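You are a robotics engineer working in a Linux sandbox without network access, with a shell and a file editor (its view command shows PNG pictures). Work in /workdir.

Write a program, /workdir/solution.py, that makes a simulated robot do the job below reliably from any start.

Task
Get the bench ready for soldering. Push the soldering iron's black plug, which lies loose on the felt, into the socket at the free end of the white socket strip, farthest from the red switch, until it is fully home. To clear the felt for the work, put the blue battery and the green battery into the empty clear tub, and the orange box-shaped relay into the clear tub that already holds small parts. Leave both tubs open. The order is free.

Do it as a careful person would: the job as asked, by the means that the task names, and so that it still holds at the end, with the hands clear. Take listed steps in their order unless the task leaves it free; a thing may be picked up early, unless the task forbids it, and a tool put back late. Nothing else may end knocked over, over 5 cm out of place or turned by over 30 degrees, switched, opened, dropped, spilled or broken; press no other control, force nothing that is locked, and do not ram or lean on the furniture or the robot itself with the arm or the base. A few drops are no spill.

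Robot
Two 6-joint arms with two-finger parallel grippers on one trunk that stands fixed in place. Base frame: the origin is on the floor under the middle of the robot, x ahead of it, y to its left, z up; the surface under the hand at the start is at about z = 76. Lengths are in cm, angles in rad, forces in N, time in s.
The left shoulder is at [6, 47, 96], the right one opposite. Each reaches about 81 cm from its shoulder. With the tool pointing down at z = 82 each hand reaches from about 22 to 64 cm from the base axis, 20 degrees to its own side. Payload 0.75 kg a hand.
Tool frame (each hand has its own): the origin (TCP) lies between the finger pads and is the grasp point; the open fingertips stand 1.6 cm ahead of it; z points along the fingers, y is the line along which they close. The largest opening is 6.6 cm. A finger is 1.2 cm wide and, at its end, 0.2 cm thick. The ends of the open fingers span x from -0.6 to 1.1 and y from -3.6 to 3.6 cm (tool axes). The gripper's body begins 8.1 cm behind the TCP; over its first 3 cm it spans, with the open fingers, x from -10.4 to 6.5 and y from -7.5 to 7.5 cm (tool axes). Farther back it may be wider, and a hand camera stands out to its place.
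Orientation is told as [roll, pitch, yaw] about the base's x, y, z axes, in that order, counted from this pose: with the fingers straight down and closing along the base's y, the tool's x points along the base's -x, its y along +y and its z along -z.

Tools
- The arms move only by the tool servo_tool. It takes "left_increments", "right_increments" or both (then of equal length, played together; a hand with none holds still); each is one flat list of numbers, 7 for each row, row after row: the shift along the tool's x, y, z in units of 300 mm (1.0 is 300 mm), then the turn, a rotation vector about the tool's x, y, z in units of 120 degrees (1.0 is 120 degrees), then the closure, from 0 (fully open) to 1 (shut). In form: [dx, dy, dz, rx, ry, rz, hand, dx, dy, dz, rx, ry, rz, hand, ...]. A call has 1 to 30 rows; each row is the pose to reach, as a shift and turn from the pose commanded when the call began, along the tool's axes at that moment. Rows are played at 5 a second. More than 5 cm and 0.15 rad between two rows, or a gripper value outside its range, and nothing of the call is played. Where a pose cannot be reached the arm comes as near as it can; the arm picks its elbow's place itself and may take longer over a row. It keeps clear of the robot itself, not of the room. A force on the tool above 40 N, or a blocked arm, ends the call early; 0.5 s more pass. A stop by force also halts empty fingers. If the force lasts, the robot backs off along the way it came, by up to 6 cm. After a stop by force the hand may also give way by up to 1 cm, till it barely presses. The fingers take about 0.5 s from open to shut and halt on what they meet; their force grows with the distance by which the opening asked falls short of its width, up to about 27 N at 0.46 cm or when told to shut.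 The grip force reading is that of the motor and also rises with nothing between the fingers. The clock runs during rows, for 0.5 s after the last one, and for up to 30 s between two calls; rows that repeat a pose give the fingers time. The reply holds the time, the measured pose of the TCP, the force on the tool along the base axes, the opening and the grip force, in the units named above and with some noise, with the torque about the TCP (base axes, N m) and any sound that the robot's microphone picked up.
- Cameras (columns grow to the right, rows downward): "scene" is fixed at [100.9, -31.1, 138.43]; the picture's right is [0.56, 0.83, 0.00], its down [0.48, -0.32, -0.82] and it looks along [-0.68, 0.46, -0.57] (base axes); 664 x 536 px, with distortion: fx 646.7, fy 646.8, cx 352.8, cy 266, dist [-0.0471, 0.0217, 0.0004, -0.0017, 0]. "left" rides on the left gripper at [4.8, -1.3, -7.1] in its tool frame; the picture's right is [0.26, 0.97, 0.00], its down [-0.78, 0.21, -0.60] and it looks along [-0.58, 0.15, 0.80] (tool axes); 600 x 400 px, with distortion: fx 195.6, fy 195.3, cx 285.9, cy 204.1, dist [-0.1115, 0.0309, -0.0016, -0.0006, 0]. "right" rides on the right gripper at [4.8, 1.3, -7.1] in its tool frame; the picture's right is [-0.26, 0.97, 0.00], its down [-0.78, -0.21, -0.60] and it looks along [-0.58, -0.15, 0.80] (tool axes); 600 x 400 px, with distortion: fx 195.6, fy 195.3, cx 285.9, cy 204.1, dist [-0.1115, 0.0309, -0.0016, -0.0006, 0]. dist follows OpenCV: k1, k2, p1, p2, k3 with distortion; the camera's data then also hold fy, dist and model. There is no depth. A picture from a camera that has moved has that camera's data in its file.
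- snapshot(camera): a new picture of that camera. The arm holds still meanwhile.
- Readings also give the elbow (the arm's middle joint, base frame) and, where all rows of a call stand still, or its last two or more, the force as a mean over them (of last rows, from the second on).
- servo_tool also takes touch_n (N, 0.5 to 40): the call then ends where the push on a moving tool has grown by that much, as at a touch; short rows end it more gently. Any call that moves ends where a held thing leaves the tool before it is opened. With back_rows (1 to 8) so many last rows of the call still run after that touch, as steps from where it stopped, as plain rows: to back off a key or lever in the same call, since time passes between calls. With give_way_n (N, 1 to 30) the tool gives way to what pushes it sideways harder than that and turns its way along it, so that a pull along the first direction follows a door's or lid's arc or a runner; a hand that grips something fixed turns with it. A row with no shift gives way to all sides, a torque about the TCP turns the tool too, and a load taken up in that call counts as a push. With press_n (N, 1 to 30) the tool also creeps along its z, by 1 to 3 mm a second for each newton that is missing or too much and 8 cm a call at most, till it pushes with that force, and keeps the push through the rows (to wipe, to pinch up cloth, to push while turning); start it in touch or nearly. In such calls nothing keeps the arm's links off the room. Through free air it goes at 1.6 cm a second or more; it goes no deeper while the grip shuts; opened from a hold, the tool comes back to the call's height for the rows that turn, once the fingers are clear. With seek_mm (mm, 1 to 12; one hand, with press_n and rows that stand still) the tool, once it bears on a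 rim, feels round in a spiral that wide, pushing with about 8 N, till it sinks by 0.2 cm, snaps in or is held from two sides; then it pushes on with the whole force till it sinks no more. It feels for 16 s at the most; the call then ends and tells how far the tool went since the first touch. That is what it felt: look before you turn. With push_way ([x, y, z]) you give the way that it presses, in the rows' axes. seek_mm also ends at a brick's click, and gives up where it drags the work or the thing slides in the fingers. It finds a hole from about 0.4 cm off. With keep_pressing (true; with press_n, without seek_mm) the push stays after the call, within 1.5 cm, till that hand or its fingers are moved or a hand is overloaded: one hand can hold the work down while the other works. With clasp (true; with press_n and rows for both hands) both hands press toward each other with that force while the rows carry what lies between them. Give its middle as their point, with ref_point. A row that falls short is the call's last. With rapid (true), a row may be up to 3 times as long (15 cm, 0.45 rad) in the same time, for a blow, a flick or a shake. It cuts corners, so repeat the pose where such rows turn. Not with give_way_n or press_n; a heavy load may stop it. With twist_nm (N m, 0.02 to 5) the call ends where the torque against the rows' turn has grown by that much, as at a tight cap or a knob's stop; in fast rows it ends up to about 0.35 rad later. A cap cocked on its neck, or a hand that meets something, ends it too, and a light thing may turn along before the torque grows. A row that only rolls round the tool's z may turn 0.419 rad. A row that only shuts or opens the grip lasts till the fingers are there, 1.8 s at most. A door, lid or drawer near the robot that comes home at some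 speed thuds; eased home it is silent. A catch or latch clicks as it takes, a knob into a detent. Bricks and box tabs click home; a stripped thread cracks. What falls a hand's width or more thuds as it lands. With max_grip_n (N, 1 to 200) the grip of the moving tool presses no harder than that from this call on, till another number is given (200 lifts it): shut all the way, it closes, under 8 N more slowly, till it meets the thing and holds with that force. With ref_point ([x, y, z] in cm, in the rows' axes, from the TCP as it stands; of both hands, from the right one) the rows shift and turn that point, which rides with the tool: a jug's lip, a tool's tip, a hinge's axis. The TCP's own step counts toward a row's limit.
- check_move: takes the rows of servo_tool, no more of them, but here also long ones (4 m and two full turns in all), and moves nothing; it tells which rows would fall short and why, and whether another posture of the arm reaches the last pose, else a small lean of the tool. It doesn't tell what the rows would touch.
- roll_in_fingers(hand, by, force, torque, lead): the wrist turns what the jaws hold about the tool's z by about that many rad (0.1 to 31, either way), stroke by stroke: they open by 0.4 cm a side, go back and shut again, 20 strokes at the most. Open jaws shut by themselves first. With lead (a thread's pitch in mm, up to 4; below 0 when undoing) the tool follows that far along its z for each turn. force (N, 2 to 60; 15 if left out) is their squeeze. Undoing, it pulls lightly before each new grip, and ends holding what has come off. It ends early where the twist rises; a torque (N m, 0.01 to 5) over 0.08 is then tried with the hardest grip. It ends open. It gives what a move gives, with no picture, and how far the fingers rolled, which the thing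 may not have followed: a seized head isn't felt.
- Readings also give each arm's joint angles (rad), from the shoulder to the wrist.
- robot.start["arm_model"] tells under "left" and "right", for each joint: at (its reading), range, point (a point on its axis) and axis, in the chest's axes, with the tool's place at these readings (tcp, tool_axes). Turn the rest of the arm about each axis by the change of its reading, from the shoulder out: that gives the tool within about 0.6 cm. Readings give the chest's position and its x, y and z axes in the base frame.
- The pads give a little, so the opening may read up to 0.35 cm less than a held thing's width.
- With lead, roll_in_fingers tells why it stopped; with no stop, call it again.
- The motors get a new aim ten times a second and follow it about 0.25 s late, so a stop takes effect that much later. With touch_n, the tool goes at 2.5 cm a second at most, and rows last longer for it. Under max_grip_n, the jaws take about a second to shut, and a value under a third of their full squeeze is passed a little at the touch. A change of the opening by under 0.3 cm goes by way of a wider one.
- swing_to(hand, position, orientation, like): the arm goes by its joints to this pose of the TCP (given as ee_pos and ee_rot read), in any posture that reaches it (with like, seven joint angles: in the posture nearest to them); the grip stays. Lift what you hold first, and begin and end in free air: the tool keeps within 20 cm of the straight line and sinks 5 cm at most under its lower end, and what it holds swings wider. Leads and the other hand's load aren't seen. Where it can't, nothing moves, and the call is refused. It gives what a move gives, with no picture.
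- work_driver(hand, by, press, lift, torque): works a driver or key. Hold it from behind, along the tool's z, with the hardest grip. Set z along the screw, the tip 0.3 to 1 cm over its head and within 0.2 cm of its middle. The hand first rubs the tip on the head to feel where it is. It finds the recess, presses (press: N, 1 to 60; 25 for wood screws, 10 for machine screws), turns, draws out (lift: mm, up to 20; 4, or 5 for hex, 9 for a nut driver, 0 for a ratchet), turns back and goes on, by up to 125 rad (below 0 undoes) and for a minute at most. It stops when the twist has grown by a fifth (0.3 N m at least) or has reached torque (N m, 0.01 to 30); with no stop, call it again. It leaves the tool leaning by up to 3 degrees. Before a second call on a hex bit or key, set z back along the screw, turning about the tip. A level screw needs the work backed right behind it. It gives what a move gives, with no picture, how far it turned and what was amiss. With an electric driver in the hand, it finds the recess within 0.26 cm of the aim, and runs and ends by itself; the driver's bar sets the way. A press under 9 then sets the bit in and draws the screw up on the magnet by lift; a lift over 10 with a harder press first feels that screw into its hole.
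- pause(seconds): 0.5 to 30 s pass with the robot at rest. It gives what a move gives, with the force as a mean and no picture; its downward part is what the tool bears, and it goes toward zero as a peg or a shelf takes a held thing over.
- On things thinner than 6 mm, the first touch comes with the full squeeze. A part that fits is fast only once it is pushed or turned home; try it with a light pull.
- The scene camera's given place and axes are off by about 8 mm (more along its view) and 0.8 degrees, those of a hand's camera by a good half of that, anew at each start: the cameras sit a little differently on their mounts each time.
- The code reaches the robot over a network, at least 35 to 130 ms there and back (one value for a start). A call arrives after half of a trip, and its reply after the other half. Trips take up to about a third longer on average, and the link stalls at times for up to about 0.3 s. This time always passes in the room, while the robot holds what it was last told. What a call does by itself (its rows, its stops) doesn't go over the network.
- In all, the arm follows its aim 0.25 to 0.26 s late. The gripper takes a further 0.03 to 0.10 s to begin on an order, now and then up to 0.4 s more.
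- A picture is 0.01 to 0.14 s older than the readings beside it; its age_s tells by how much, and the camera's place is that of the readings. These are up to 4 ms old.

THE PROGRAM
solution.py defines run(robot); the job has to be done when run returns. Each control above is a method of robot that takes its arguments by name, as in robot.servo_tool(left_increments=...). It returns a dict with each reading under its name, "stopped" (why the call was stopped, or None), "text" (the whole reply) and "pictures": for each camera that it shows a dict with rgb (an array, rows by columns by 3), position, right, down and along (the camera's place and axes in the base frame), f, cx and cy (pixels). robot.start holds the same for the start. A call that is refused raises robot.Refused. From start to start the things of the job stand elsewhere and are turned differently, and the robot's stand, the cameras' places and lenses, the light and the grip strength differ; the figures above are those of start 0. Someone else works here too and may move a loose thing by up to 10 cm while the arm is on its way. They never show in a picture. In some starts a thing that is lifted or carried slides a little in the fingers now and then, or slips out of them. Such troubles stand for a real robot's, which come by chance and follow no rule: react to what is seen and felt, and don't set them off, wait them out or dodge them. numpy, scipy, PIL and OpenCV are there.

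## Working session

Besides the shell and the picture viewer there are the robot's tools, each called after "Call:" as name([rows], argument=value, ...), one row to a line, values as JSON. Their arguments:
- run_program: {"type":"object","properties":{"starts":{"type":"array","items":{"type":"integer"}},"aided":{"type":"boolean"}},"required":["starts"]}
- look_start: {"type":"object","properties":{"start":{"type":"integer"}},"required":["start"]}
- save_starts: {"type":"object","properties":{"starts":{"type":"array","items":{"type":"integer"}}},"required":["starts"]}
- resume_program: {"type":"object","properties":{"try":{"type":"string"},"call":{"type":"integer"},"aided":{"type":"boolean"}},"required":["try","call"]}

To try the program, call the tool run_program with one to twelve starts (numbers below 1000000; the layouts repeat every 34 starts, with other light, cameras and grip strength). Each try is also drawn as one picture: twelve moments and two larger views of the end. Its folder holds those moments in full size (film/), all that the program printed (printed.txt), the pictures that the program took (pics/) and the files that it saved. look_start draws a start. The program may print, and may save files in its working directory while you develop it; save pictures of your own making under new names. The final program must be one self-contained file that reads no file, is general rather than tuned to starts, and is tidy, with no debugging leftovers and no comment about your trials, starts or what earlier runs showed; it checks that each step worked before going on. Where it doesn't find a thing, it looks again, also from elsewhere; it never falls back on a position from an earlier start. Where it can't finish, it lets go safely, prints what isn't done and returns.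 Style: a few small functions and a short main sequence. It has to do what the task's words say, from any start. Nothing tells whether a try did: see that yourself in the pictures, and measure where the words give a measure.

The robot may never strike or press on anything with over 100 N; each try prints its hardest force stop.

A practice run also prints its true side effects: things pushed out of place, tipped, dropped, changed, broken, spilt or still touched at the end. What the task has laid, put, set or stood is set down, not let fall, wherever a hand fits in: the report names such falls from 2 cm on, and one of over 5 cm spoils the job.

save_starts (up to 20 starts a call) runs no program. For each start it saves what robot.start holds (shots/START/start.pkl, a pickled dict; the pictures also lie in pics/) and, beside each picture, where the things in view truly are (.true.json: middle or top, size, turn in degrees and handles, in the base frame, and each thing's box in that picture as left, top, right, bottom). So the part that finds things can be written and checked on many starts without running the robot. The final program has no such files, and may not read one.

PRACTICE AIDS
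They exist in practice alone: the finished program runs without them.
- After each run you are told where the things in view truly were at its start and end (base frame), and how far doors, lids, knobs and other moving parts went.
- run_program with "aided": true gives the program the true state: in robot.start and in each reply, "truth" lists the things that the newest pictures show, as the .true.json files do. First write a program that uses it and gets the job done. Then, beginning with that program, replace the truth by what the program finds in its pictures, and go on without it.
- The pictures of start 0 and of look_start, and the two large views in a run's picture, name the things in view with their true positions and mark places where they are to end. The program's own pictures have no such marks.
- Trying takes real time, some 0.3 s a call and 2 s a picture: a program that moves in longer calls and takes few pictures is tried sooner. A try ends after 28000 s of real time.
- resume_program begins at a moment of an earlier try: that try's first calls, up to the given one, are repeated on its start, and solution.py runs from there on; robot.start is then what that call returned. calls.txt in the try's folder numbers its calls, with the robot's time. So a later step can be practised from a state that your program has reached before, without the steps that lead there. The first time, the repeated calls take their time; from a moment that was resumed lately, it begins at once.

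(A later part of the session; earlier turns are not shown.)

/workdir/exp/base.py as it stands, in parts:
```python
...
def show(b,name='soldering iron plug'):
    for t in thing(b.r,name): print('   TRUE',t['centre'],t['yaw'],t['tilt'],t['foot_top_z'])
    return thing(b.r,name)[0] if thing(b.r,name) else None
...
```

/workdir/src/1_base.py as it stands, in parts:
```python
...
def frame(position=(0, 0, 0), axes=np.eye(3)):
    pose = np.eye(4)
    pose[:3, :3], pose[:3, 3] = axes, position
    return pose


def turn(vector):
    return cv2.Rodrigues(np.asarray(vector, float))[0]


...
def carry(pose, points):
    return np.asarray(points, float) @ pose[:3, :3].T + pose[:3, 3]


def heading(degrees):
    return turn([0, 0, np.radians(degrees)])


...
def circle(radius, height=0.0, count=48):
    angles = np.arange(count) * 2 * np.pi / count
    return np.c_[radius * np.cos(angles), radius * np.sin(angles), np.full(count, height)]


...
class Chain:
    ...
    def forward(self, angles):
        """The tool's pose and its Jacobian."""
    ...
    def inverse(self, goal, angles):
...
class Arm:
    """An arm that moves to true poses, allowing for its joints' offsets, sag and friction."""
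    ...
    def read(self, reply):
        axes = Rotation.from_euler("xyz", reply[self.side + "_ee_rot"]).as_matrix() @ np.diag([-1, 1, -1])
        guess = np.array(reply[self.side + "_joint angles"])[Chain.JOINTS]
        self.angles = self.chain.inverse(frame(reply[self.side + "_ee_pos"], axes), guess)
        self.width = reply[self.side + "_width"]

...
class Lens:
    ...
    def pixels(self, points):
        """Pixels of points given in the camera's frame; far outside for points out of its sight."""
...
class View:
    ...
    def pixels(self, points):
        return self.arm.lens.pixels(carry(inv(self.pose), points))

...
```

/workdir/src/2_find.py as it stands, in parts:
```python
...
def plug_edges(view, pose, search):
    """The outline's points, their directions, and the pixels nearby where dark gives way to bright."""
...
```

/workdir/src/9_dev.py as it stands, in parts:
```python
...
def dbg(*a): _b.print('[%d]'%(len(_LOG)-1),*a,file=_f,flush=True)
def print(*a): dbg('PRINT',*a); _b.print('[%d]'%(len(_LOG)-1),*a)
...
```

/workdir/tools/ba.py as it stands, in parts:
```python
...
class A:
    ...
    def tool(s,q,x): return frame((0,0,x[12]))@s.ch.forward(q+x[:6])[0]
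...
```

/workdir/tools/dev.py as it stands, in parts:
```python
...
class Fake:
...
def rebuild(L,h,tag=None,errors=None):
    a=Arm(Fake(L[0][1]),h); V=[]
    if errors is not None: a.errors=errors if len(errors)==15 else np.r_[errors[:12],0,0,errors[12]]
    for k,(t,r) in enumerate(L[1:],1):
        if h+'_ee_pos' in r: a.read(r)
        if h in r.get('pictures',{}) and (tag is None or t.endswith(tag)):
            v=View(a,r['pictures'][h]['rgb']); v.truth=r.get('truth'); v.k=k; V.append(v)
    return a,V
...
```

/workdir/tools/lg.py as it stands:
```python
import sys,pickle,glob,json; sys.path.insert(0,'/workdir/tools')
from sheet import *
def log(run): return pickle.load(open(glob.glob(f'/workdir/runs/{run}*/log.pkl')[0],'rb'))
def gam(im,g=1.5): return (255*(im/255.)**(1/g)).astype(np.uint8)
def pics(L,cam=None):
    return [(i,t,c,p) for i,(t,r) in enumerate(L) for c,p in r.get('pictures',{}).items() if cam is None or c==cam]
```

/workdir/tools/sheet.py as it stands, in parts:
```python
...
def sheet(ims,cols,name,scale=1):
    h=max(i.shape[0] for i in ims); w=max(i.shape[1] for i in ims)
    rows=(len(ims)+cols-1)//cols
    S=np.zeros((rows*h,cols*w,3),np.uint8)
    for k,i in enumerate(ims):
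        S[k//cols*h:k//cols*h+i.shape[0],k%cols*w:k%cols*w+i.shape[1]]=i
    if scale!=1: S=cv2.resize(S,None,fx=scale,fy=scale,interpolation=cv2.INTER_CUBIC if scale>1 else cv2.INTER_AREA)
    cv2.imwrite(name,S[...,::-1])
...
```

```bash
cd /workdir && cat > tools/show.sh <<'E'
#!/bin/sh
# show.sh run from to [grep]
awk -v a=$2 -v b=$3 '{n=$1; gsub(/[\[\]]/,"",n); if (n+0>=a && n+0<=b) print}' /workdir/runs/$1*/dbg.txt | grep -v "mv survey\|mv locate" | grep -E "${4:-.}" | sed 's/  */ /g; s/\[ /[/g; s/ \]/]/g' | cut -c1-190
E
chmod +x tools/show.sh; tools/show.sh 013_start73 50 200 | grep -v "mv.*lower" | head -70
```

```text
[51] find_tub parts tub [49. -11. 76.] y0.0 t0.0 TRUE [([49.0, -11.0, 78.8], 90.0, 0)]
[51] lies_in relay False 
[55] find_part relay [33.4 -23.22 77.] y54.5 t0.0 TRUE [([33.6, -23.3, 77.0], 54.0, 0)]
[55] tub_drop relay [49.15 -10.87 78.05] y-140.0 t0.0 
[55] plan_stowing relay right [33.51 -23.06 77.8] y-125.5 t0.0 4.7 True 
[57] mv pick_part [35.14 -20.78 86.] err [-0.19 -0.35 -0.66] [-0.5 0.6 0.] F [0.3, 1.9, 5.4] w 4.7
[58] find_part relay [33.42 -23.21 77.] y53.1 t0.0 TRUE [([33.6, -23.3, 77.0], 54.0, 0)]
[59] mv pick_part [33.51 -23.06 84.8] err [0.2 0.06 0.16] [0.2 0.1 -0.] F [10.8, 10.3, -4.3] w 4.7
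[60] mv pick_part [33.51 -23.06 81.8] err [-0.22 0.05 -0.19] [-0.2 -0.1 -0.] F [1.7, 1.8, 6.4] w 4.7
[61] mv pick_part [33.51 -23.06 81.8] err [0.17 0.08 0.06] [0.1 -0.1 0.] F [-6.6, -4.7, -2.0] w 4.7
[62] mv pick_part [33.51 -23.06 80.1] err [-0.22 -0.1 -0.03] [-0.1 0.2 -0.4] F [2.2, 1.6, 5.9] w 4.7
[69] lower -0.01 
[70] tub_drop relay [49.1 -10.83 78.05] y-120.0 t0.0 
[71] mv put_in_tub [33.58 -23.08 86.] err [0.14 0.17 0.27] [0.2 -0.3 0.2] F [0.6, -0.5, -9.7] w 2.38
[72] mv put_in_tub [47.81 -10.74 87.28] err [0.04 -0.06 0.05] [0.1 -0.1 0.2] F [-19.0, -16.2, -2.2] w 2.38
[73] find_tub parts tub [48.8 -11.2 76.] y0.0 t0.0 TRUE [([49.0, -11.0, 78.8], 90.0, 0)]
[74] mv put_in_tub/set_down [48.6 -11.25 85.88] err [0.02 -0.01 -0.08] [-0. 0.2 0.2] F [-17.7, -14.2, 0.3] w 2.38
[75] mv put_in_tub/set_down [48.72 -11.15 84.92] err [-0.09 -0.14 -0.2] [-0.3 0.2 -0.3] F [-6.5, -6.3, 2.1] w 2.38
[76] mv put_in_tub/set_down [49.1 -10.83 84.5] err [0.05 0.26 0.24] [0.2 -0.3 0.5] F [-19.8, -17.7, -0.7] w 2.38
[77] mv put_in_tub/set_down [49.1 -10.83 84.5] err [-0.13 -0.19 -0.36] [-0.3 0.4 -0.2] F [10.4, 8.8, 2.3] w 2.38
[78] mv put_in_tub/set_down [49.1 -10.83 81.65] err [0. 0.02 0.13] [0.2 0.3 -0.1] F [-4.2, -4.9, 5.5] w 2.38
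[83] lower 2.72 
[84] mv put_in_tub/set_down/let_go [49.37 -10.67 80.77] err [0.1 0.06 -0.] [0.3 -0.3 0.1] F [11.9, 10.6, 9.8] w 2.38
[86] mv clear_hand [49.03 -10.96 85.9] err [0.15 0.08 -0.06] [0.4 -0.5 -0.1] F [-0.9, 0.4, -8.0] w 3.38
[91] find_tub parts tub [49. -11. 76.] y0.0 t0.0 TRUE [([49.1, -10.9, 78.8], 90.0, 0)]
[91] lies_in relay True 
[96] find_tub empty tub [38.8 21.2 76.] y0.0 t0.0 TRUE [([38.9, 21.2, 78.7], -12.0, 0)]
[96] lies_in blue battery False 
[100] find_part blue battery [47.16 2.54 76.7] y12.5 t0.0 TRUE [([47.1, 2.6, 76.7], -167.0, 0), ([51.2, 14.1, 76.7], 83.0, 0)]
[100] tub_drop blue battery None 
[100] tub_drop blue battery [39.24 20.77 78.33] y140.0 t10.0 
[100] plan_stowing blue battery left [47.13 2.73 78.07] y-167.5 t14.1 3.2 True 
[102] mv pick_part [48.19 4.38 86.] err [-0.14 0.17 -0.08] [0. -0.1 0.3] F [0.1, 0.2, 5.2] w 3.21
[103] find_part blue battery [47.24 2.58 76.7] y12.1 t0.0 TRUE [([47.1, 2.6, 76.7], -167.0, 0), ([51.2, 14.1, 76.7], 83.0, 0)]
[104] mv pick_part [47.13 2.73 85.07] err [0.08 -0.08 0.07] [0.1 -0.2 0.2] F [-16.8, 19.5, 0.0] w 3.21
[105] mv pick_part [47.13 2.73 82.07] err [-0.04 0.05 -0.03] [0. 0.3 0.2] F [2.6, -3.8, 5.6] w 3.21
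[106] mv pick_part [47.13 2.73 80.37] err [-0.05 0.03 -0.05] [-0. 0.1 -0.2] F [3.4, -2.7, 5.7] w 3.21
[113] lower -0.04 
[114] tub_drop blue battery [39.24 20.77 78.33] y140.0 t10.0 
[115] mv put_in_tub [47.15 2.68 86.] err [0.07 -0.1 -0.39] [0.2 0.1 -0.6] F [-0.8, 0.4, -9.0] w 1.24
[116] mv put_in_tub [40. 20.19 88.4] err [-0.05 0.14 0.16] [-0.1 -0.1 0.5] F [12.4, -10.5, -2.9] w 1.24
[117] find_tub empty tub [38.8 21.2 76.] y0.0 t0.0 TRUE [([38.9, 21.2, 78.7], -12.0, 0)]
[118] mv put_in_tub/set_down [39.24 20.77 86.] err [-0.02 -0.05 -0.08] [0.1 0.1 -0.1] F [2.4, -0.1, 5.3] w 1.24
[119] mv put_in_tub/set_down [39.24 20.77 85.28] err [0.01 0.02 0.01] [0.2 -0. -0.3] F [1.5, -2.4, 6.4] w 1.24
[120] mv put_in_tub/set_down [39.24 20.77 84.78] err [-0.02 0.02 -0.1] [0. 0.2 0.4] F [1.5, -2.1, 5.7] w 1.24
[121] mv put_in_tub/set_down [39.24 20.77 81.93] err [0.02 0.06 0.07] [-0.1 -0.1 -0.1] F [1.4, -2.2, 6.1] w 1.24
[132] lower 0.12 
[133] mv put_in_tub/set_down/let_go [39.32 20.66 78.45] err [-0.01 0.02 -0.01] [0.1 0. 0.] F [-4.3, 3.3, 5.2] w 1.24
[135] mv clear_hand [39.23 20.74 86.] err [0.2 -0.13 0.22] [-0.1 -0.4 0.1] F [0.1, 0.1, -10.2] w 2.24
[140] find_tub empty tub [38.8 21.2 76.] y0.0 t0.0 TRUE [([38.9, 21.2, 78.7], -12.0, 0)]
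[140] lies_in blue battery True 
[144] find_tub empty tub [38.8 21.2 76.] y0.0 t0.0 TRUE [([38.9, 21.2, 78.7], -12.0, 0)]
[144] lies_in green battery False 
[148] find_part green battery [51.09 13.98 76.7] y82.9 t0.0 TRUE [([39.3, 20.9, 77.1], 140.0, 0), ([51.2, 14.1, 76.7], 83.0, 0)]
[148] tub_drop green battery [38.95 21.07 78.05] y140.0 t0.0 
[148] plan_stowing green battery left [51.07 13.79 77.8] y82.9 t0.0 3.2 True 
[150] mv pick_part [49.36 12.11 85.7] err [-0.04 0.09 -0.04] [0.1 -0. 0.2] F [-10.1, 8.7, 2.0] w 3.16
[151] find_part green battery [51.12 13.94 76.7] y82.9 t0.0 TRUE [([39.3, 20.9, 77.1], 140.0, 0), ([51.2, 14.1, 76.7], 83.0, 0)]
[152] mv pick_part [51.07 13.79 84.8] err [-0.04 0.05 0.08] [-0.1 0.1 0.1] F [-19.1, 13.6, 0.4] w 3.16
[153] mv pick_part [51.07 13.79 81.8] err [-0.07 0.1 -0.21] [0.1 0.3 -0.1] F [-0.1, 1.8, 4.6] w 3.16
[154] mv pick_part [51.07 13.79 80.1] err [0.03 -0.08 0.07] [0.1 -0.2 -0.1] F [4.5, -2.3, 5.5] w 3.16
[161] lower 0.06 
[162] tub_drop green battery [38.95 21.33 78.05] y-140.0 t0.0 
[163] mv put_in_tub [50.93 13.91 85.93] err [0.07 -0. -0.39] [0.2 0.5 -0.3] F [-1.5, -0.7, -8.3] w 1.24
[164] mv put_in_tub [41.1 23.13 88.] err [-0.07 0.15 0.1] [-0.3 -0.6 0.1] F [9.8, -8.3, -5.8] w 1.24
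[165] find_tub empty tub [38.8 21.2 76.] y0.0 t0.0 TRUE [([38.9, 21.2, 78.7], -12.0, 0)]
[166] mv put_in_tub/set_down [38.95 21.33 86.] err [-0.13 0.01 0.01] [0.1 0.2 0.5] F [1.9, -1.0, 7.0] w 1.24
[167] mv put_in_tub/set_down [38.95 21.33 85.] err [0.04 0.03 -0.] [0.3 -0. -0.3] F [2.1, -1.9, 5.8] w 1.24
[168] mv put_in_tub/set_down [38.95 21.33 84.5] err [-0.08 -0.06 -0.01] [-0.4 -0.1 -0.] F [1.3, -2.6, 6.4] w 1.24
[169] mv put_in_tub/set_down [38.95 21.33 81.65] err [0.1 0.14 -0.] [0.1 0. 0.2] F [2.4, -1.8, 6.0] w 1.24
```

```bash
cd /workdir && tools/show.sh 013_start73 195 262
```

```text
[196] mv measure_socket [62.4 22.62 88.99] err [-0.1 -0.04 -0.22] [0.2 0.2 -0.1] F [-19.5, 10.6, -2.7] w 6.59
[197] find_socket [64.9 18.99 80.04] y0.1 t0.0 
[201] best_plug [57.1 6.45 75.99] y33.7 t0.3 0.86 zaxis [-0.12 -0.29] TRUE [([57.8, 7.0, 78.1], 124.0, 1)]
[201] find_plug [57.1 6.45 75.99] y33.7 t0.3 TRUE [([57.8, 7.0, 78.1], 124.0, 1)]
[201] plan_plugging 1.64 [0. 0. 3.15] y144.0 t36.0 [64.9 18.99 80.04] y0.1 t0.0
[202] mv pick_plug [52.97 6.58 86.] err [-0.08 0.06 -0.01] [-0. 0.5 0.1] F [1.3, -2.5, 6.2] w 6.59
[203] mv pick_plug [52.97 6.58 84.79] err [-0.02 -0.01 -0.05] [0.1 -0.1 0.] F [3.2, -3.2, 5.6] w 6.59
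[204] mv pick_plug [52.97 6.58 84.79] err [0.03 -0.02 -0.08] [0. -0.1 -0.1] F [2.7, -6.6, 4.0] w 6.59
[205] fit_plug 1 [57.03 6.48 76.07] y33.8 t0.2 0.8 zaxis [-0.17 -0.07] c [57.69 6.92 78.17] TRUE [([57.8, 7.0, 78.1], 124.0, 1)]
[205] fit_plug 3 [57.07 6.48 76.03] y33.6 t0.4 0.86 zaxis [-0.08 -0.36] c [57.74 6.91 78.14] TRUE [([57.8, 7.0, 78.1], 124.0, 1)]
[206] mv pick_plug [55.01 6.53 82.01] err [-0.01 -0.04 0.16] [0.1 0.1 0.2] F [-15.5, 16.0, 4.2] w 6.59
[207] fit_plug 1 [57.02 6.5 76.09] y34.5 t0.8 0.88 zaxis [-0.44 -0.69] c [57.66 6.93 78.2] TRUE [([57.8, 7.0, 78.1], 124.0, 1)]
[207] fit_plug 4 [57.06 6.49 76.05] y33.8 t0.5 0.86 zaxis [-0.19 -0.44] c [57.72 6.92 78.16] TRUE [([57.8, 7.0, 78.1], 124.0, 1)]
[209] mv pick_plug [56.46 6.48 80.01] err [0.08 -0.13 -0.04] [-0.2 -0.3 -0.3] F [-16.8, 16.7, 4.4] w 5.4
[210] mv pick_plug [57.05 6.47 79.2] err [-0.05 0.06 0.07] [0. -0.1 0.1] F [-14.7, 16.3, 3.5] w 5.4
[212] fit_plug 1 [57.06 6.63 76.04] y33.0 t1.7 0.7 zaxis [0.5 -1.57] c [57.75 7.01 78.15] TRUE [([57.9, 7.0, 78.1], 124.0, 2)]
[213] mv insert [56.99 6.61 85.99] err [-0. 0.17 -0.81] [0.7 0.7 0.2] F [1.0, -0.2, -9.3] w 3.4
[214] mv insert [64.88 18.98 86.] err [0.04 0.06 0.73] [-0.1 -0.5 -0.1] F [-22.7, 7.9, 1.0] w 3.4
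[215] mv insert [64.88 18.98 85.23] err [-0.07 -0.03 0.01] [0.1 -0.1 0.2] F [-0.2, 1.5, 4.2] w 3.4
[216] mv insert [64.88 18.98 84.23] err [-0.08 0.01 -0.22] [0.2 0. -0.] F [3.3, -2.7, 5.2] w 3.4
[217] mv insert [64.88 18.98 84.23] err [0.26 -0.11 0.43] [-0.1 -0.2 -0.1] F [5.2, -2.7, 2.5] w 3.4
[218] mv insert [64.88 18.98 84.23] err [-0.31 0.15 -0.56] [0.1 0.7 -0.] F [12.1, -5.3, 1.3] w 3.4
[219] fit_plug 1 [64.11 19.32 80.24] y1.2 t13.1 0.48 zaxis [11.61 -5.91] c [65.32 19.12 82.12] TRUE [([65.5, 19.1, 82.5], 91.0, 0)]
[220] mv insert [64.65 19.17 84.1] err [-0.02 0.01 -0.37] [0.3 0.2 -0.1] F [17.8, -7.3, -11.2] w 3.4
[221] mv insert [64.65 19.17 83.85] err [-0.03 0.03 0.02] [0. 0.1 -0.] F [18.5, -5.9, -11.1] w 3.4
[222] mv insert/lower [64.65 19.17 83.51] err [0.15 0.12 0.47] [0. -0.5 0.3] F [-6.8, 2.4, 4.6] w 3.4
[223] mv insert/lower [64.65 19.17 83.16] err [0.02 0.04 0.38] [0.1 -0.1 0.3] F [-15.3, 4.6, 6.2] w 3.4
[224] mv insert/lower [64.65 19.17 82.81] err [0.2 -0.06 0.58] [-0.1 -0.5 0.3] F [-13.9, 4.1, 7.1] w 3.4
[225] mv insert/lower [64.65 19.17 82.46] err [0.23 -0.06 0.8] [-0.5 -0.9 0.5] F [3.3, -0.2, 5.6] w 3.4
[225] lower 1.06 
[226] mv insert [64.65 19.17 84.3] err [0.05 0.05 -0.1] [0.1 -0.1 0.5] F [1.6, -1.3, -9.4] w 3.4
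[227] mv insert [64.65 19.17 84.5] err [0.09 0.06 -0.08] [0.2 0.1 0.6] F [-0.9, -0.2, -9.8] w 3.4
[228] fit_plug 1 [65.01 19.11 80.94] y-1.3 t0.8 0.44 zaxis [0.51 -0.63] c [65.83 19.07 83.04] TRUE [([65.9, 19.2, 83.4], 91.0, 13)]
[229] mv insert [64.59 19.15 84.1] err [-0.02 -0.05 0.08] [-0.2 -0. -0.2] F [17.4, -4.3, -10.9] w 3.4
[230] mv insert [64.59 19.15 83.85] err [0.04 -0.18 0.46] [-0.6 -0.5 -0.3] F [0.8, 0.4, 2.3] w 3.4
[231] mv insert/lower [64.59 19.15 83.96] err [-0.01 0.08 0.07] [0.2 -0.1 0.3] F [-14.8, 4.5, 6.4] w 3.4
[232] mv insert/lower [64.59 19.15 83.61] err [0.21 0.14 0.29] [0.2 -0.1 0.2] F [-14.5, 1.8, 7.7] w 3.4
[233] mv insert/lower [64.59 19.15 83.26] err [0.08 0.14 0.09] [0.4 -0. 0.] F [1.2, 2.0, 2.7] w 3.4
[234] mv insert/lower [64.59 19.15 82.91] err [0.1 0.12 0.35] [0.3 -0.3 0.1] F [2.5, 1.8, 5.0] w 3.4
[235] mv insert/lower [64.59 19.15 82.56] err [0.15 0.08 0.7] [0.2 -0.6 0.2] F [-3.3, 2.5, 8.7] w 3.4
[236] mv insert/lower [64.59 19.15 82.21] err [0.25 0.05 1.02] [0.3 -0.8 0.1] F [-12.8, 4.0, 11.5] w 3.4
[236] lower 1.03 
[237] mv insert [64.59 19.15 84.3] err [-0.03 0.09 -0.4] [0.4 0.3 0.2] F [16.1, -4.7, -11.8] w 3.4
[238] mv insert [64.76 19.03 84.5] err [0.05 0.07 -0.16] [0.2 0.4 0.3] F [-0.1, -2.1, -6.6] w 3.4
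[239] mv insert [64.76 19.03 84.5] err [-0.11 0.13 -0.26] [0.4 0.1 0.1] F [17.2, -3.7, -11.5] w 3.4
[240] mv insert [64.76 19.03 84.5] err [0.11 -0.07 0.19] [-0. -0.3 -0.1] F [-0.2, -3.3, -7.4] w 3.4
[241] fit_plug 1 [65.18 18.82 81.25] y1.2 t0.3 0.51 zaxis [-0.33 0.02] c [65.96 18.84 83.35] TRUE [([66.0, 18.9, 83.8], 92.0, 13)]
[242] mv insert [64.78 19.04 84.08] err [0.19 -0.08 0.73] [-0.4 -0.8 0.3] F [-10.3, 1.6, 5.6] w 3.4
[243] mv insert [64.78 19.04 83.83] err [-0.01 0.04 -0.07] [0.1 0.1 -0.2] F [-9.6, 2.3, 5.7] w 3.4
[244] mv insert/lower [64.78 19.04 83.41] err [0.05 -0.01 0.04] [-0.3 -0. 0.] F [2.4, 0.8, 4.3] w 3.4
[245] mv insert/lower [64.78 19.04 83.06] err [0.04 0.01 0.21] [-0.2 -0.4 0.] F [0.8, 0.6, 6.0] w 3.4
[246] mv insert/lower [64.78 19.04 82.71] err [0.08 -0.11 0.56] [-0.4 -0.7 -0.1] F [-10.6, 5.0, 11.6] w 3.4
[247] mv insert/lower [64.78 19.04 82.36] err [0.23 -0.14 0.9] [-0.7 -0.8 0.2] F [-13.1, 4.8, 13.4] w 3.4
[247] lower 1.08 
[248] mv insert [64.78 19.04 84.28] err [-0.08 -0.06 -0.71] [0.1 0.7 0.1] F [11.8, -4.1, -10.7] w 3.4
[249] mv insert [64.45 19.26 84.48] err [-0.25 0.1 -0.9] [0.3 1. 0.1] F [17.0, -5.1, -12.1] w 3.4
[250] mv insert [64.45 19.26 84.48] err [0.17 -0.05 0.3] [-0.1 -0.4 -0.1] F [5.8, -3.4, -7.9] w 3.4
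[251] mv insert [64.45 19.26 84.48] err [-0.07 0.08 -0.06] [-0. 0.1 0.1] F [14.2, -5.4, -9.7] w 3.4
[252] fit_plug 1 [64.59 19.18 81.] y0.4 t0.4 0.49 zaxis [0.39 0.15] c [65.41 19.19 83.09] TRUE [([65.6, 19.2, 83.4], 91.0, 12)]
[253] mv insert [64.5 19.27 84.06] err [0.01 -0.13 0.48] [-0.3 -0.4 -0.2] F [-12.0, 4.3, 8.2] w 3.4
[254] mv insert [64.5 19.27 83.81] err [0.05 -0.01 -0.04] [-0.1 0.1 0.1] F [-13.7, 5.0, 7.1] w 3.4
[255] mv insert/lower [64.5 19.27 83.42] err [-0.08 -0.02 -0.07] [0.2 0.1 -0.1] F [2.9, -0.1, 2.9] w 3.4
[256] mv insert/lower [64.5 19.27 83.07] err [-0.04 0.04 0.16] [0.4 -0. 0.1] F [-4.4, 1.7, 8.4] w 3.4
[257] mv insert/lower [64.5 19.27 82.72] err [0.09 0.02 0.53] [0.2 -0.4 0.2] F [-12.0, 3.5, 11.0] w 3.4
[258] mv insert/lower [64.5 19.27 82.37] err [0.29 -0.03 0.87] [-0.2 -0.9 0.] F [-14.2, 1.7, 11.4] w 3.4
[258] lower 1.09 
[259] mv insert [64.5 19.27 84.26] err [-0.13 0.25 -0.64] [0.5 0.5 0.4] F [15.4, -5.3, -12.6] w 3.4
[260] mv insert [64.78 19.31 84.46] err [-0.1 0.1 -0.34] [0.1 0.1 0.2] F [-0.8, -1.4, -8.3] w 3.4
[261] mv insert [64.78 19.31 84.46] err [0.01 0.04 -0.06] [0.2 0.1 -0.] F [-0.6, -1.4, -8.2] w 3.4
[262] fit_plug 1 [65. 19.19 80.99] y-0.3 t0.2 0.49 zaxis [0.2 0.1] c [65.8 19.19 83.08] TRUE [([66.0, 19.2, 83.4], 91.0, 12)]
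```

```bash
cd /workdir && cat >> tools/dev.py <<'E'
def true_plug(t):
    R=heading(t['yaw']-90); return frame(np.array(t['centre'])-R@(0.8,0,2.1),R)
def draw_plug(v,pose,box=(170,60,430,300),z=3,search=3,g=1.8):
    x0,y0,x1,y1=box; im=cv2.resize(gam(v.rgb,g)[y0:y1,x0:x1],None,fx=z,fy=z,interpolation=cv2.INTER_CUBIC)
    def pt(p): return (int(round((p[0]-x0+.5)*z-.5)),int(round((p[1]-y0+.5)*z-.5)))
    if pose is not None:
        P,N,E=plug_edges(v,pose,search)
        for p,e in zip(v.pixels(carry(pose,P)),E):
            cv2.circle(im,pt(p),1,(0,255,255),-1)
            if np.isfinite(e[0]): cv2.circle(im,pt(e),1,(255,255,0),-1)
        for p in v.pixels(carry(pose,[(0,.95,0),(0,-.95,0)])): cv2.circle(im,pt(p),3,(0,255,0),1)
    return im
E
cat > /tmp/a.py <<'E'
exec(open('/workdir/tools/dev.py').read())
L=log('013_start73'); a,V=rebuild(L,'left','measure_held',L[0][1]['errors_left'])
ims=[]; held=None
for v in V[:3]:
    t=[t for t in v.truth if t['name']=='soldering iron plug'][0]
    if held is None: held=inv(v.tool)@frame((57.06,6.63,76.04),heading(33.5))
    ims.append(lab(draw_plug(v,v.tool@held,(190,70,390,270)),v.k))
L=log('013_start71'); a,V=rebuild(L,'left','measure_held',L[0][1]['errors_left'])
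for v in V[:3]: ims.append(lab(draw_plug(v,None,(190,70,390,270)),v.k))
sheet(ims,3,'/workdir/view/a.png')
E
python /tmp/a.py; tools/show.sh 013_start71 185 240
```

```text
[185] mv measure_socket [61.79 22.47 92.76] err [0.01 -0.07 0.01] [-0.1 -0.1 -0.3] F [-20.7, 10.2, -2.3] w 6.55
[187] mv measure_socket [61.24 22.27 92.62] err [-0.05 0.02 -0.04] [-0.1 -0. 0.4] F [-25.6, 13.7, -4.2] w 6.55
[188] find_socket [64.75 18.83 79.9] y-0.3 t0.0 
[189] mv measure_socket [62.46 22.3 88.89] err [0.03 0.08 0.11] [0.1 -0.1 -0.2] F [-28.2, 10.5, -2.5] w 6.55
[191] mv measure_socket [62.7 22.23 88.94] err [0.08 -0.09 0.05] [-0.1 -0.3 -0.1] F [-27.5, 12.6, -2.5] w 6.55
[193] mv measure_socket [62.33 22.44 88.86] err [-0.09 -0.07 0.] [-0. 0.4 -0.3] F [-27.4, 13.4, -2.7] w 6.55
[194] find_socket [64.75 18.83 79.95] y-0.3 t0.0 
[198] best_plug [44.67 -2.38 75.96] y-13.3 t2.1 0.87 zaxis [1.99 0.7] TRUE [([45.9, -2.4, 78.1], 77.0, 1)]
[198] best_plug [44.38 -7.98 77.56] y-85.9 t17.0 0.07 zaxis [14.82 7.8] TRUE [([45.9, -2.4, 78.1], 77.0, 1)]
[198] find_plug [44.67 -2.38 75.96] y-13.3 t2.1 TRUE [([45.9, -2.4, 78.1], 77.0, 1)]
[198] plan_plugging 0.11 [0. 0. 3.15] y156.0 t33.0 [64.75 18.83 79.95] y-0.3 t0.0
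[199] mv pick_plug [41.95 0.04 86.] err [0.09 0.06 -0.32] [0.3 0.5 0.2] F [10.4, -16.6, -3.4] w 6.55
[200] mv pick_plug [41.95 0.04 85.06] err [-0.07 -0.09 0.29] [-0.1 -0.5 -0.3] F [2.7, -3.3, 5.0] w 6.55
[201] mv pick_plug [41.95 0.04 85.06] err [0.09 -0.01 0.02] [0.2 0.1 0.] F [-9.1, 12.7, 2.6] w 6.55
[202] fit_plug 1 [44.68 -2.34 75.88] y-13.9 t3.5 0.77 zaxis [3.31 -1.04] c [45.58 -2.57 77.93] TRUE [([45.9, -2.4, 78.1], 77.0, 1)]
[202] fit_plug 3 [44.66 -2.34 75.99] y-13.4 t2.2 0.86 zaxis [2.15 0.17] c [45.51 -2.52 78.06] TRUE [([45.9, -2.4, 78.1], 77.0, 1)]
[203] mv pick_plug [43.37 -1.17 82.12] err [-0.05 0.04 -0.02] [-0.2 -0. -0.2] F [-12.8, 15.9, 3.9] w 6.55
[204] fit_plug 1 [44.6 -2.29 76.01] y-13.1 t3.2 0.81 zaxis [3.15 -0.8] c [45.49 -2.5 78.06] TRUE [([45.9, -2.4, 78.1], 77.0, 1)]
[204] fit_plug 4 [44.63 -2.32 76.01] y-13.5 t2.4 0.84 zaxis [2.38 -0.08] c [45.5 -2.51 78.08] TRUE [([45.9, -2.4, 78.1], 77.0, 1)]
[206] mv pick_plug [44.37 -2. 80.02] err [0.07 0.05 0.09] [-0.1 -0. 0.3] F [-13.1, 16.5, 4.0] w 5.35
[207] mv pick_plug [44.76 -2.33 79.16] err [-0.02 0.07 -0.01] [0. -0.1 -0.2] F [-13.2, 16.5, 5.4] w 5.35
[209] fit_plug 1 [44.05 -2.31 75.9] y-13.4 t16.4 0.49 zaxis [15.18 -5.56] c [45.36 -2.69 77.69] TRUE [([46.0, -2.5, 78.1], 77.0, 1)]
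[210] mv insert [44.89 -2.43 86.] err [0.05 0.08 -0.65] [0.4 0.3 -0.] F [-2.8, 2.2, -10.3] w 3.4
[211] mv insert [64.65 19.02 86.] err [0.07 -0.13 0.63] [-0.3 -0.5 -0.1] F [-16.9, 9.6, 3.3] w 3.4
[212] mv insert [64.65 19.02 85.31] err [0.04 0.07 0.03] [0. 0.1 0.4] F [2.8, -1.8, 4.8] w 3.4
[213] mv insert [64.65 19.02 84.31] err [-0.01 -0.1 -0.01] [-0.1 0.2 -0.1] F [4.3, -2.9, 5.2] w 3.4
[214] fit_plug 1 [65.34 18.83 81.27] y2.9 t12.7 0.86 zaxis [-12.44 1.79] c [65.66 18.94 83.49] TRUE [([65.9, 19.1, 83.6], 90.0, 15)]
[215] mv insert [64.73 18.83 83.67] err [0.02 -0. 0.04] [0.6 -0.5 0.1] F [-23.3, 10.6, 1.9] w 3.4
[216] mv insert [64.73 18.83 83.42] err [0.05 0.14 0.01] [0. 0.2 -0.1] F [-25.0, 10.3, 0.8] w 3.4
[217] mv insert/lower [64.73 18.83 83.07] err [-0.12 -0.1 -0.03] [-0.2 -0.1 0.] F [6.2, -2.4, 5.1] w 3.4
[218] mv insert/lower [64.73 18.83 82.72] err [-0.05 -0.08 0.01] [0. 0.3 0.] F [-13.7, 4.6, 5.0] w 3.4
[219] mv insert/lower [64.73 18.83 82.37] err [-0.01 -0.08 0.23] [-0.3 -0.1 0.2] F [5.1, -2.9, 9.7] w 3.4
[220] mv insert/lower [64.73 18.83 82.02] err [0.01 -0.09 0.58] [-0.4 -0.1 0.3] F [-21.2, 9.0, 7.9] w 3.4
[221] mv insert/lower [64.73 18.83 81.77] err [0.05 -0.12 0.82] [-0.5 -0.2 0.3] F [-21.7, 8.9, 9.6] w 3.4
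[221] lower 0.82 
[222] bear 10 [64.81 18.78 82.03] F [6.4, -2.2, 12.6] w 3.4
[223] mv draw_back/let_go [64.81 18.78 82.03] err [0.01 0.02 -0.01] [-0.4 0.1 0.4] F [12.1, -5.0, 7.9] w 3.4
[225] mv draw_back [61.91 20.36 86.31] err [-0.17 0.1 -0.47] [0.1 0.3 -0.] F [17.3, -7.8, -7.2] w 5.42
[227] mv plug_in_socket [61.38 20.45 88.73] err [0.02 -0.05 0.36] [-0.1 -0.3 0.1] F [-27.6, 10.1, -2.8] w 6.59
[229] mv plug_in_socket [62.31 20. 88.95] err [0.05 -0.16 0.04] [0.1 -0.1 0.2] F [-27.0, 13.3, -2.7] w 6.59
[231] mv plug_in_socket [61.38 20.45 88.74] err [0.03 0.03 0.14] [-0.3 -0.1 -0.3] F [-17.6, 10.2, 0.0] w 6.59
[232] best_plug [64.69 18.78 78.98] y-0.4 t3.7 0.68 zaxis [3.63 -0.83] TRUE [([65.9, 19.0, 81.1], 90.0, 4)]
[232] plug_in_socket [64.69 18.78 78.98] y-0.4 t3.7 
```

View /workdir/view/a.png

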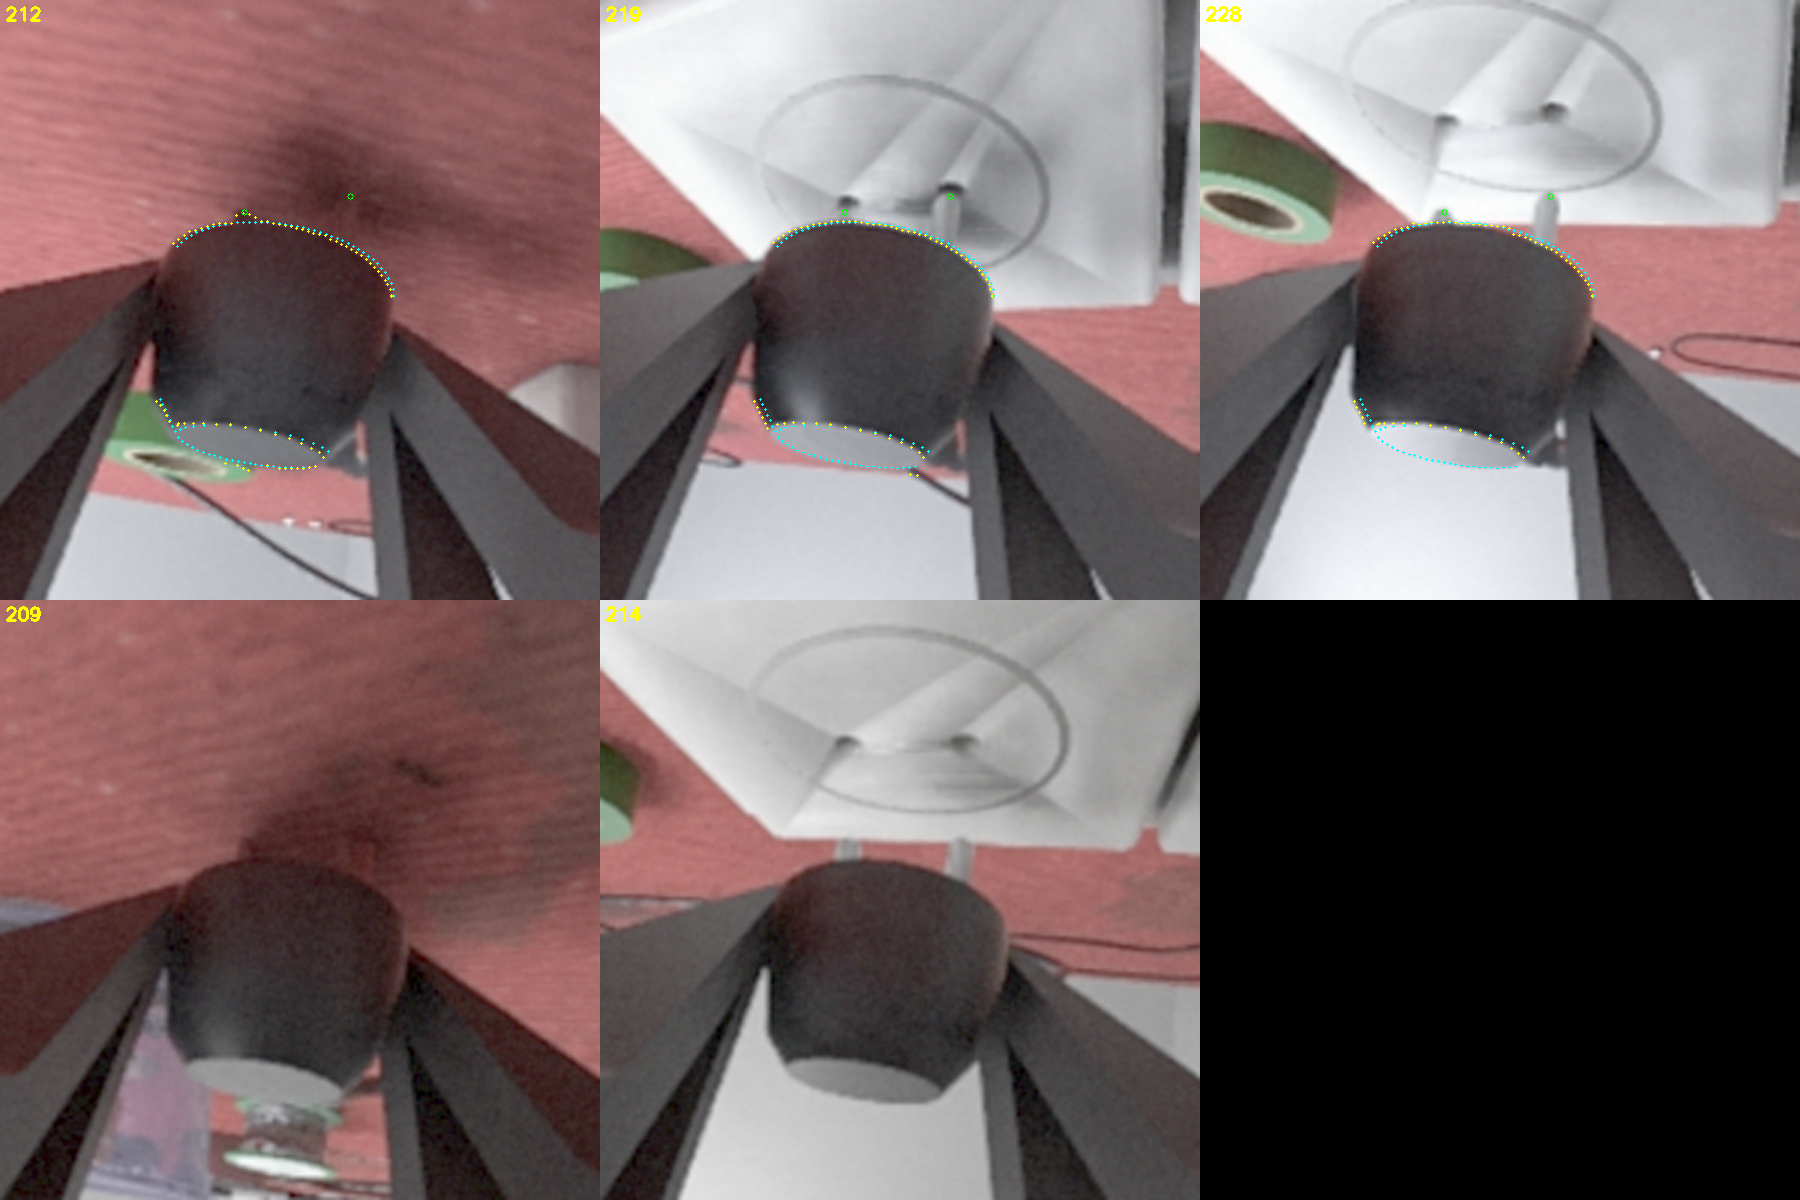

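```bash
cd /workdir && cat > /tmp/fr.py <<'E'
exec(open('/workdir/tools/dev.py').read())
def sends(run,h):
    L=log(run); a=Arm(Fake(L[0][1]),h); cmd=a.command; out=[]
    for k,(t,r) in enumerate(L[1:],1):
        if h+'_increments' not in r.get('args',{}): continue
        rows=np.reshape(r['args'][h+'_increments'],(-1,7)); P=a.chain.forward(cmd)[0]; path=[cmd]
        for row in rows: path.append(a.chain.inverse(P@frame(row[:3]*30,turn(row[3:6]*np.radians(120))),path[-1]))
        prev=a.angles; a.read(r); cmd=path[-1]
        out.append(dict(k=k,t=t,cmd=cmd,q=a.angles,prev=prev,path=np.array(path),J=a.chain.forward(a.angles)[1],w=a.width,F=r[h+'_ft_force']))
        if r['stopped']: cmd=a.angles
    return out
if __name__=='__main__':
  for run in ('013_start73','013_start71'):
    S=sends(run,'left'); print(run)
    for s in S:
        if 195<=s['k']<=262 and run.endswith('73') : print(s['k'],s['t'][11:25].ljust(14),'dq',np.degrees(s['q']-s['prev']).round(2),'lead',np.degrees(s['cmd']-s['q']).round(2),'lev',s['J'][2,1:3].round(0))
E
python /tmp/fr.py
```

```text
013_start73
196 measure_socket dq [ 2.45  0.01  0.52 -8.3   1.28 24.98] lead [ 0.08 -1.25 -0.5   0.04 -0.08  0.19] lev [-62. -36.]
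198 locate         dq [  8.26  -1.84  -0.21  19.97   1.24 -57.79] lead [ 0.17 -0.67 -0.56 -0.06 -0.13  0.12] lev [-61. -36.]
200 locate         dq [  8.49  -0.03   0.43 -23.09  -0.57  65.56] lead [ 0.25 -0.39 -1.09 -0.27  0.41  0.43] lev [-61. -36.]
202 pick_plug      dq [  5.99   0.83  12.42 -23.23 -15.26  32.41] lead [ 0.34 -0.31 -0.05 -0.97 -0.2   0.91] lev [-62. -36.]
203 pick_plug      dq [ 0.15  1.2   0.54 -1.76 -1.47  1.92] lead [ 0.27 -0.39 -0.05 -0.73 -0.24  0.71] lev [-62. -36.]
204 pick_plug      dq [-0.07  0.03 -0.    0.09 -0.2  -0.16] lead [-0.07 -0.87 -0.07 -0.35 -0.07  0.3 ] lev [-62. -36.]
206 pick_plug      dq [-1.52  5.52 -5.66  0.77 -0.38 -1.68] lead [-0.13 -0.56 -0.61 -0.67 -0.62  0.55] lev [-63. -36.]
208 pick_plug/grip dq [-0.01  0.06 -0.08 -0.34 -0.61  0.57] lead [-0.12 -0.63 -0.53 -0.33 -0.01 -0.02] lev [-64. -36.]
209 pick_plug      dq [-1.03  4.42 -4.09 -0.04 -0.78 -1.12] lead [-0.14 -0.69 -0.66 -0.35 -0.03  0.37] lev [-65. -36.]
210 pick_plug      dq [-0.41  1.52 -1.77  0.4   0.48 -0.55] lead [-0.16 -0.45 -1.06 -0.15  0.42  0.09] lev [-65. -36.]
211 pick_plug/grip dq [-0.05  0.38 -0.81  0.49  0.65 -0.6 ] lead [-0.1  -0.83 -0.25 -0.64 -0.22  0.68] lev [-65. -36.]
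213 insert         dq [-0.08 -5.35 -1.67  3.73  6.74 -5.63] lead [-0.07 -3.62 -0.5  -0.32 -0.11  0.32] lev [-65. -37.]
214 insert         dq [-22.54  -7.85  12.68  45.16 -18.41 -78.65] lead [ 0.01 -0.66 -0.69 -0.35 -0.24  0.57] lev [-65. -40.]
215 insert         dq [ 0.22  1.26  0.46 -0.12 -1.37  0.39] lead [ 0.22 -0.5  -0.19  0.1  -0.32  0.  ] lev [-65. -40.]
216 insert         dq [-0.08  1.11  0.33  0.76 -1.19 -1.1 ] lead [-0.2  -0.57 -0.26  0.29 -0.06 -0.04] lev [-65. -39.]
217 insert         dq [-0.09  0.03 -1.25  0.13  0.87  0.02] lead [-0.17 -1.04 -0.28  0.34 -0.3  -0.11] lev [-66. -40.]
218 insert         dq [-0.05 -0.02  1.69  0.48 -0.64 -0.42] lead [ 0.06 -1.66  0.01 -0.08 -0.63  0.25] lev [-65. -39.]
220 insert         dq [ -0.45  -3.05  12.35  31.48 -19.06 -33.17] lead [-0.1  -3.36  0.17  0.31 -0.66  0.06] lev [-65. -40.]
221 insert         dq [-0.05 -0.21  0.24  1.12 -0.09 -0.92] lead [-0.06 -3.29  0.12  0.56 -0.8  -0.2 ] lev [-65. -40.]
222 insert/lower   dq [-0.02 -0.    0.04  0.89 -0.69 -0.95] lead [ 0.17 -0.64 -0.15  1.25 -0.5  -0.89] lev [-65. -40.]
223 insert/lower   dq [ 0.14  0.37  0.02 -0.19 -0.09  0.29] lead [ 0.21 -0.61 -0.5   2.89 -0.5  -2.66] lev [-65. -40.]
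224 insert/lower   dq [ 0.02  0.48 -0.38  1.76 -0.32 -1.72] lead [-0.17 -0.69 -0.57  2.63 -0.61 -2.47] lev [-65. -40.]
225 insert/lower   dq [-0.01  0.15  0.35  4.37 -0.66 -4.2 ] lead [-0.16 -0.44  0.05 -0.2  -0.19  0.15] lev [-65. -40.]
226 insert         dq [ 0.02 -1.31 -0.12 -9.6   1.47  9.61] lead [-0.18 -3.39 -0.54  1.6   0.07 -1.37] lev [-65. -40.]
227 insert         dq [ 0.02 -0.17 -0.24 -2.19  0.31  2.28] lead [-0.2  -3.44 -0.48  3.29 -0.07 -3.24] lev [-65. -40.]
229 insert         dq [ 0.43 -0.09  1.25  4.54 -2.18 -3.23] lead [ 0.2  -3.35  0.25  1.82 -0.55 -1.78] lev [-65. -40.]
230 insert         dq [ 0.03  0.01  0.04  3.16 -0.28 -3.15] lead [ 0.2  -1.17 -0.12 -1.87 -0.6   2.  ] lev [-65. -40.]
231 insert/lower   dq [ 0.07  0.05  0.05 -5.72 -0.24  5.78] lead [ 0.14 -0.61 -0.81 -0.11 -0.15  0.15] lev [-65. -40.]
232 insert/lower   dq [-0.19  0.45 -0.58  0.42  0.23 -0.68] lead [-0.   -0.67 -0.41  1.4  -0.68 -1.25] lev [-65. -40.]
233 insert/lower   dq [ 0.05  0.43  0.3   2.16 -0.41 -2.39] lead [ 0.27 -0.71  0.3   1.01 -0.7  -0.66] lev [-65. -40.]
234 insert/lower   dq [ 0.04  0.12  0.11  1.86 -0.4  -1.81] lead [ 0.24 -0.43  0.2   1.   -0.55 -0.73] lev [-65. -40.]
235 insert/lower   dq [ 0.04  0.06  0.08  1.9  -0.4  -1.91] lead [ 0.19 -0.09  0.11  1.03 -0.39 -0.78] lev [-65. -40.]
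236 insert/lower   dq [ 0.    0.19 -0.23  0.45 -0.11 -0.61] lead [ 0.13  0.13 -0.03  2.59 -0.52 -2.21] lev [-65. -40.]
237 insert         dq [ 0.03 -1.1   0.04 -8.71  1.53  9.27] lead [ 0.04 -3.36  0.24  0.22 -0.13 -0.11] lev [-65. -40.]
238 insert         dq [ 0.01 -0.01 -0.98 -3.32  0.79  3.54] lead [ 0.08 -3.24 -0.45  1.35 -0.54 -1.41] lev [-65. -40.]
239 insert         dq [ 0.01 -0.21  0.71  2.07 -0.51 -2.49] lead [-0.02 -3.27  0.24  2.75 -0.69 -2.69] lev [-65. -40.]
240 insert         dq [-0.02 -0.05 -0.54  1.35  0.19 -1.24] lead [-0.16 -3.25 -0.53  2.55 -0.3  -2.37] lev [-65. -40.]
242 insert         dq [-0.33  0.06 -0.02  5.63  0.33 -6.29] lead [-0.27 -0.49 -0.52  1.95  0.11 -1.97] lev [-65. -40.]
243 insert         dq [-0.14  0.9  -0.03  0.46  0.43 -0.86] lead [-0.2  -0.56 -0.36  1.96 -0.1  -1.8 ] lev [-65. -40.]
244 insert/lower   dq [ 0.    0.45 -0.01  2.98 -0.44 -2.69] lead [ 0.23 -0.6   0.05  0.89 -0.55 -0.87] lev [-65. -40.]
245 insert/lower   dq [ 0.04  0.13  0.35  2.87 -0.63 -3.1 ] lead [ 0.19 -0.33  0.1  -0.35 -0.17  0.57] lev [-65. -40.]
246 insert/lower   dq [ 0.06  0.13 -0.06  2.05 -0.14 -2.07] lead [ 0.13 -0.06 -0.68 -0.96  0.02  1.29] lev [-65. -40.]
247 insert/lower   dq [-0.01  0.24 -0.34  0.32 -0.11  0.04] lead [ 0.01  0.11 -0.35  0.45 -0.26 -0.53] lev [-65. -40.]
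248 insert         dq [  0.07  -0.74  -0.23 -10.85   1.56  10.87] lead [-0.14 -3.53  0.22  2.45 -0.21 -2.38] lev [-65. -40.]
249 insert         dq [-0.19 -0.99  1.8   2.2  -0.2  -2.35] lead [-0.18 -3.4   0.32  2.17 -0.59 -2.15] lev [-64. -39.]
250 insert         dq [-0.03 -0.71 -0.52  0.61 -0.06 -0.9 ] lead [-0.06 -3.34 -0.37  1.77 -0.64 -1.6 ] lev [-65. -40.]
251 insert         dq [-0.   -0.03  0.62  0.3  -0.17 -0.09] lead [ 0.2  -2.93  0.33  0.84 -0.54 -0.61] lev [-64. -40.]
253 insert         dq [ 0.04  0.18 -0.2   3.44 -0.19 -3.95] lead [ 0.23 -0.6  -0.74  0.06 -0.68  0.09] lev [-65. -40.]
254 insert         dq [-0.03  0.85 -0.24 -0.24 -0.29  0.41] lead [ 0.09 -0.72 -0.56  0.47 -0.71 -0.48] lev [-65. -40.]
255 insert/lower   dq [ 0.06  0.31  0.26  1.6  -0.27 -1.98] lead [ 0.03 -0.72  0.36  1.2  -0.74 -1.01] lev [-65. -39.]
256 insert/lower   dq [ 0.04  0.12  0.03 -0.14 -0.38  0.15] lead [-0.22 -0.44  0.02  3.14 -0.58 -2.99] lev [-65. -39.]
257 insert/lower   dq [-0.01  0.14 -0.05  2.35 -0.37 -2.28] lead [-0.21 -0.17 -0.41  2.65 -0.43 -2.59] lev [-65. -40.]
258 insert/lower   dq [-0.13  0.33 -0.28  4.11 -0.04 -4.26] lead [-0.07 -0.1  -0.33  0.45 -0.24 -0.27] lev [-65. -40.]
259 insert         dq [  0.04  -1.17   0.52 -11.16   0.95  11.54] lead [ 0.13 -3.28  0.1   1.75  0.04 -1.66] lev [-64. -40.]
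260 insert         dq [-0.15 -0.03 -0.76  0.25  0.51 -0.33] lead [-0.14 -3.07 -0.94 -0.52  0.06  0.63] lev [-65. -40.]
261 insert         dq [-0.03 -0.08 -0.48 -1.69  0.48  1.52] lead [-0.12 -3.14 -0.84  0.42 -0.02 -0.16] lev [-65. -40.]
013_start71
```

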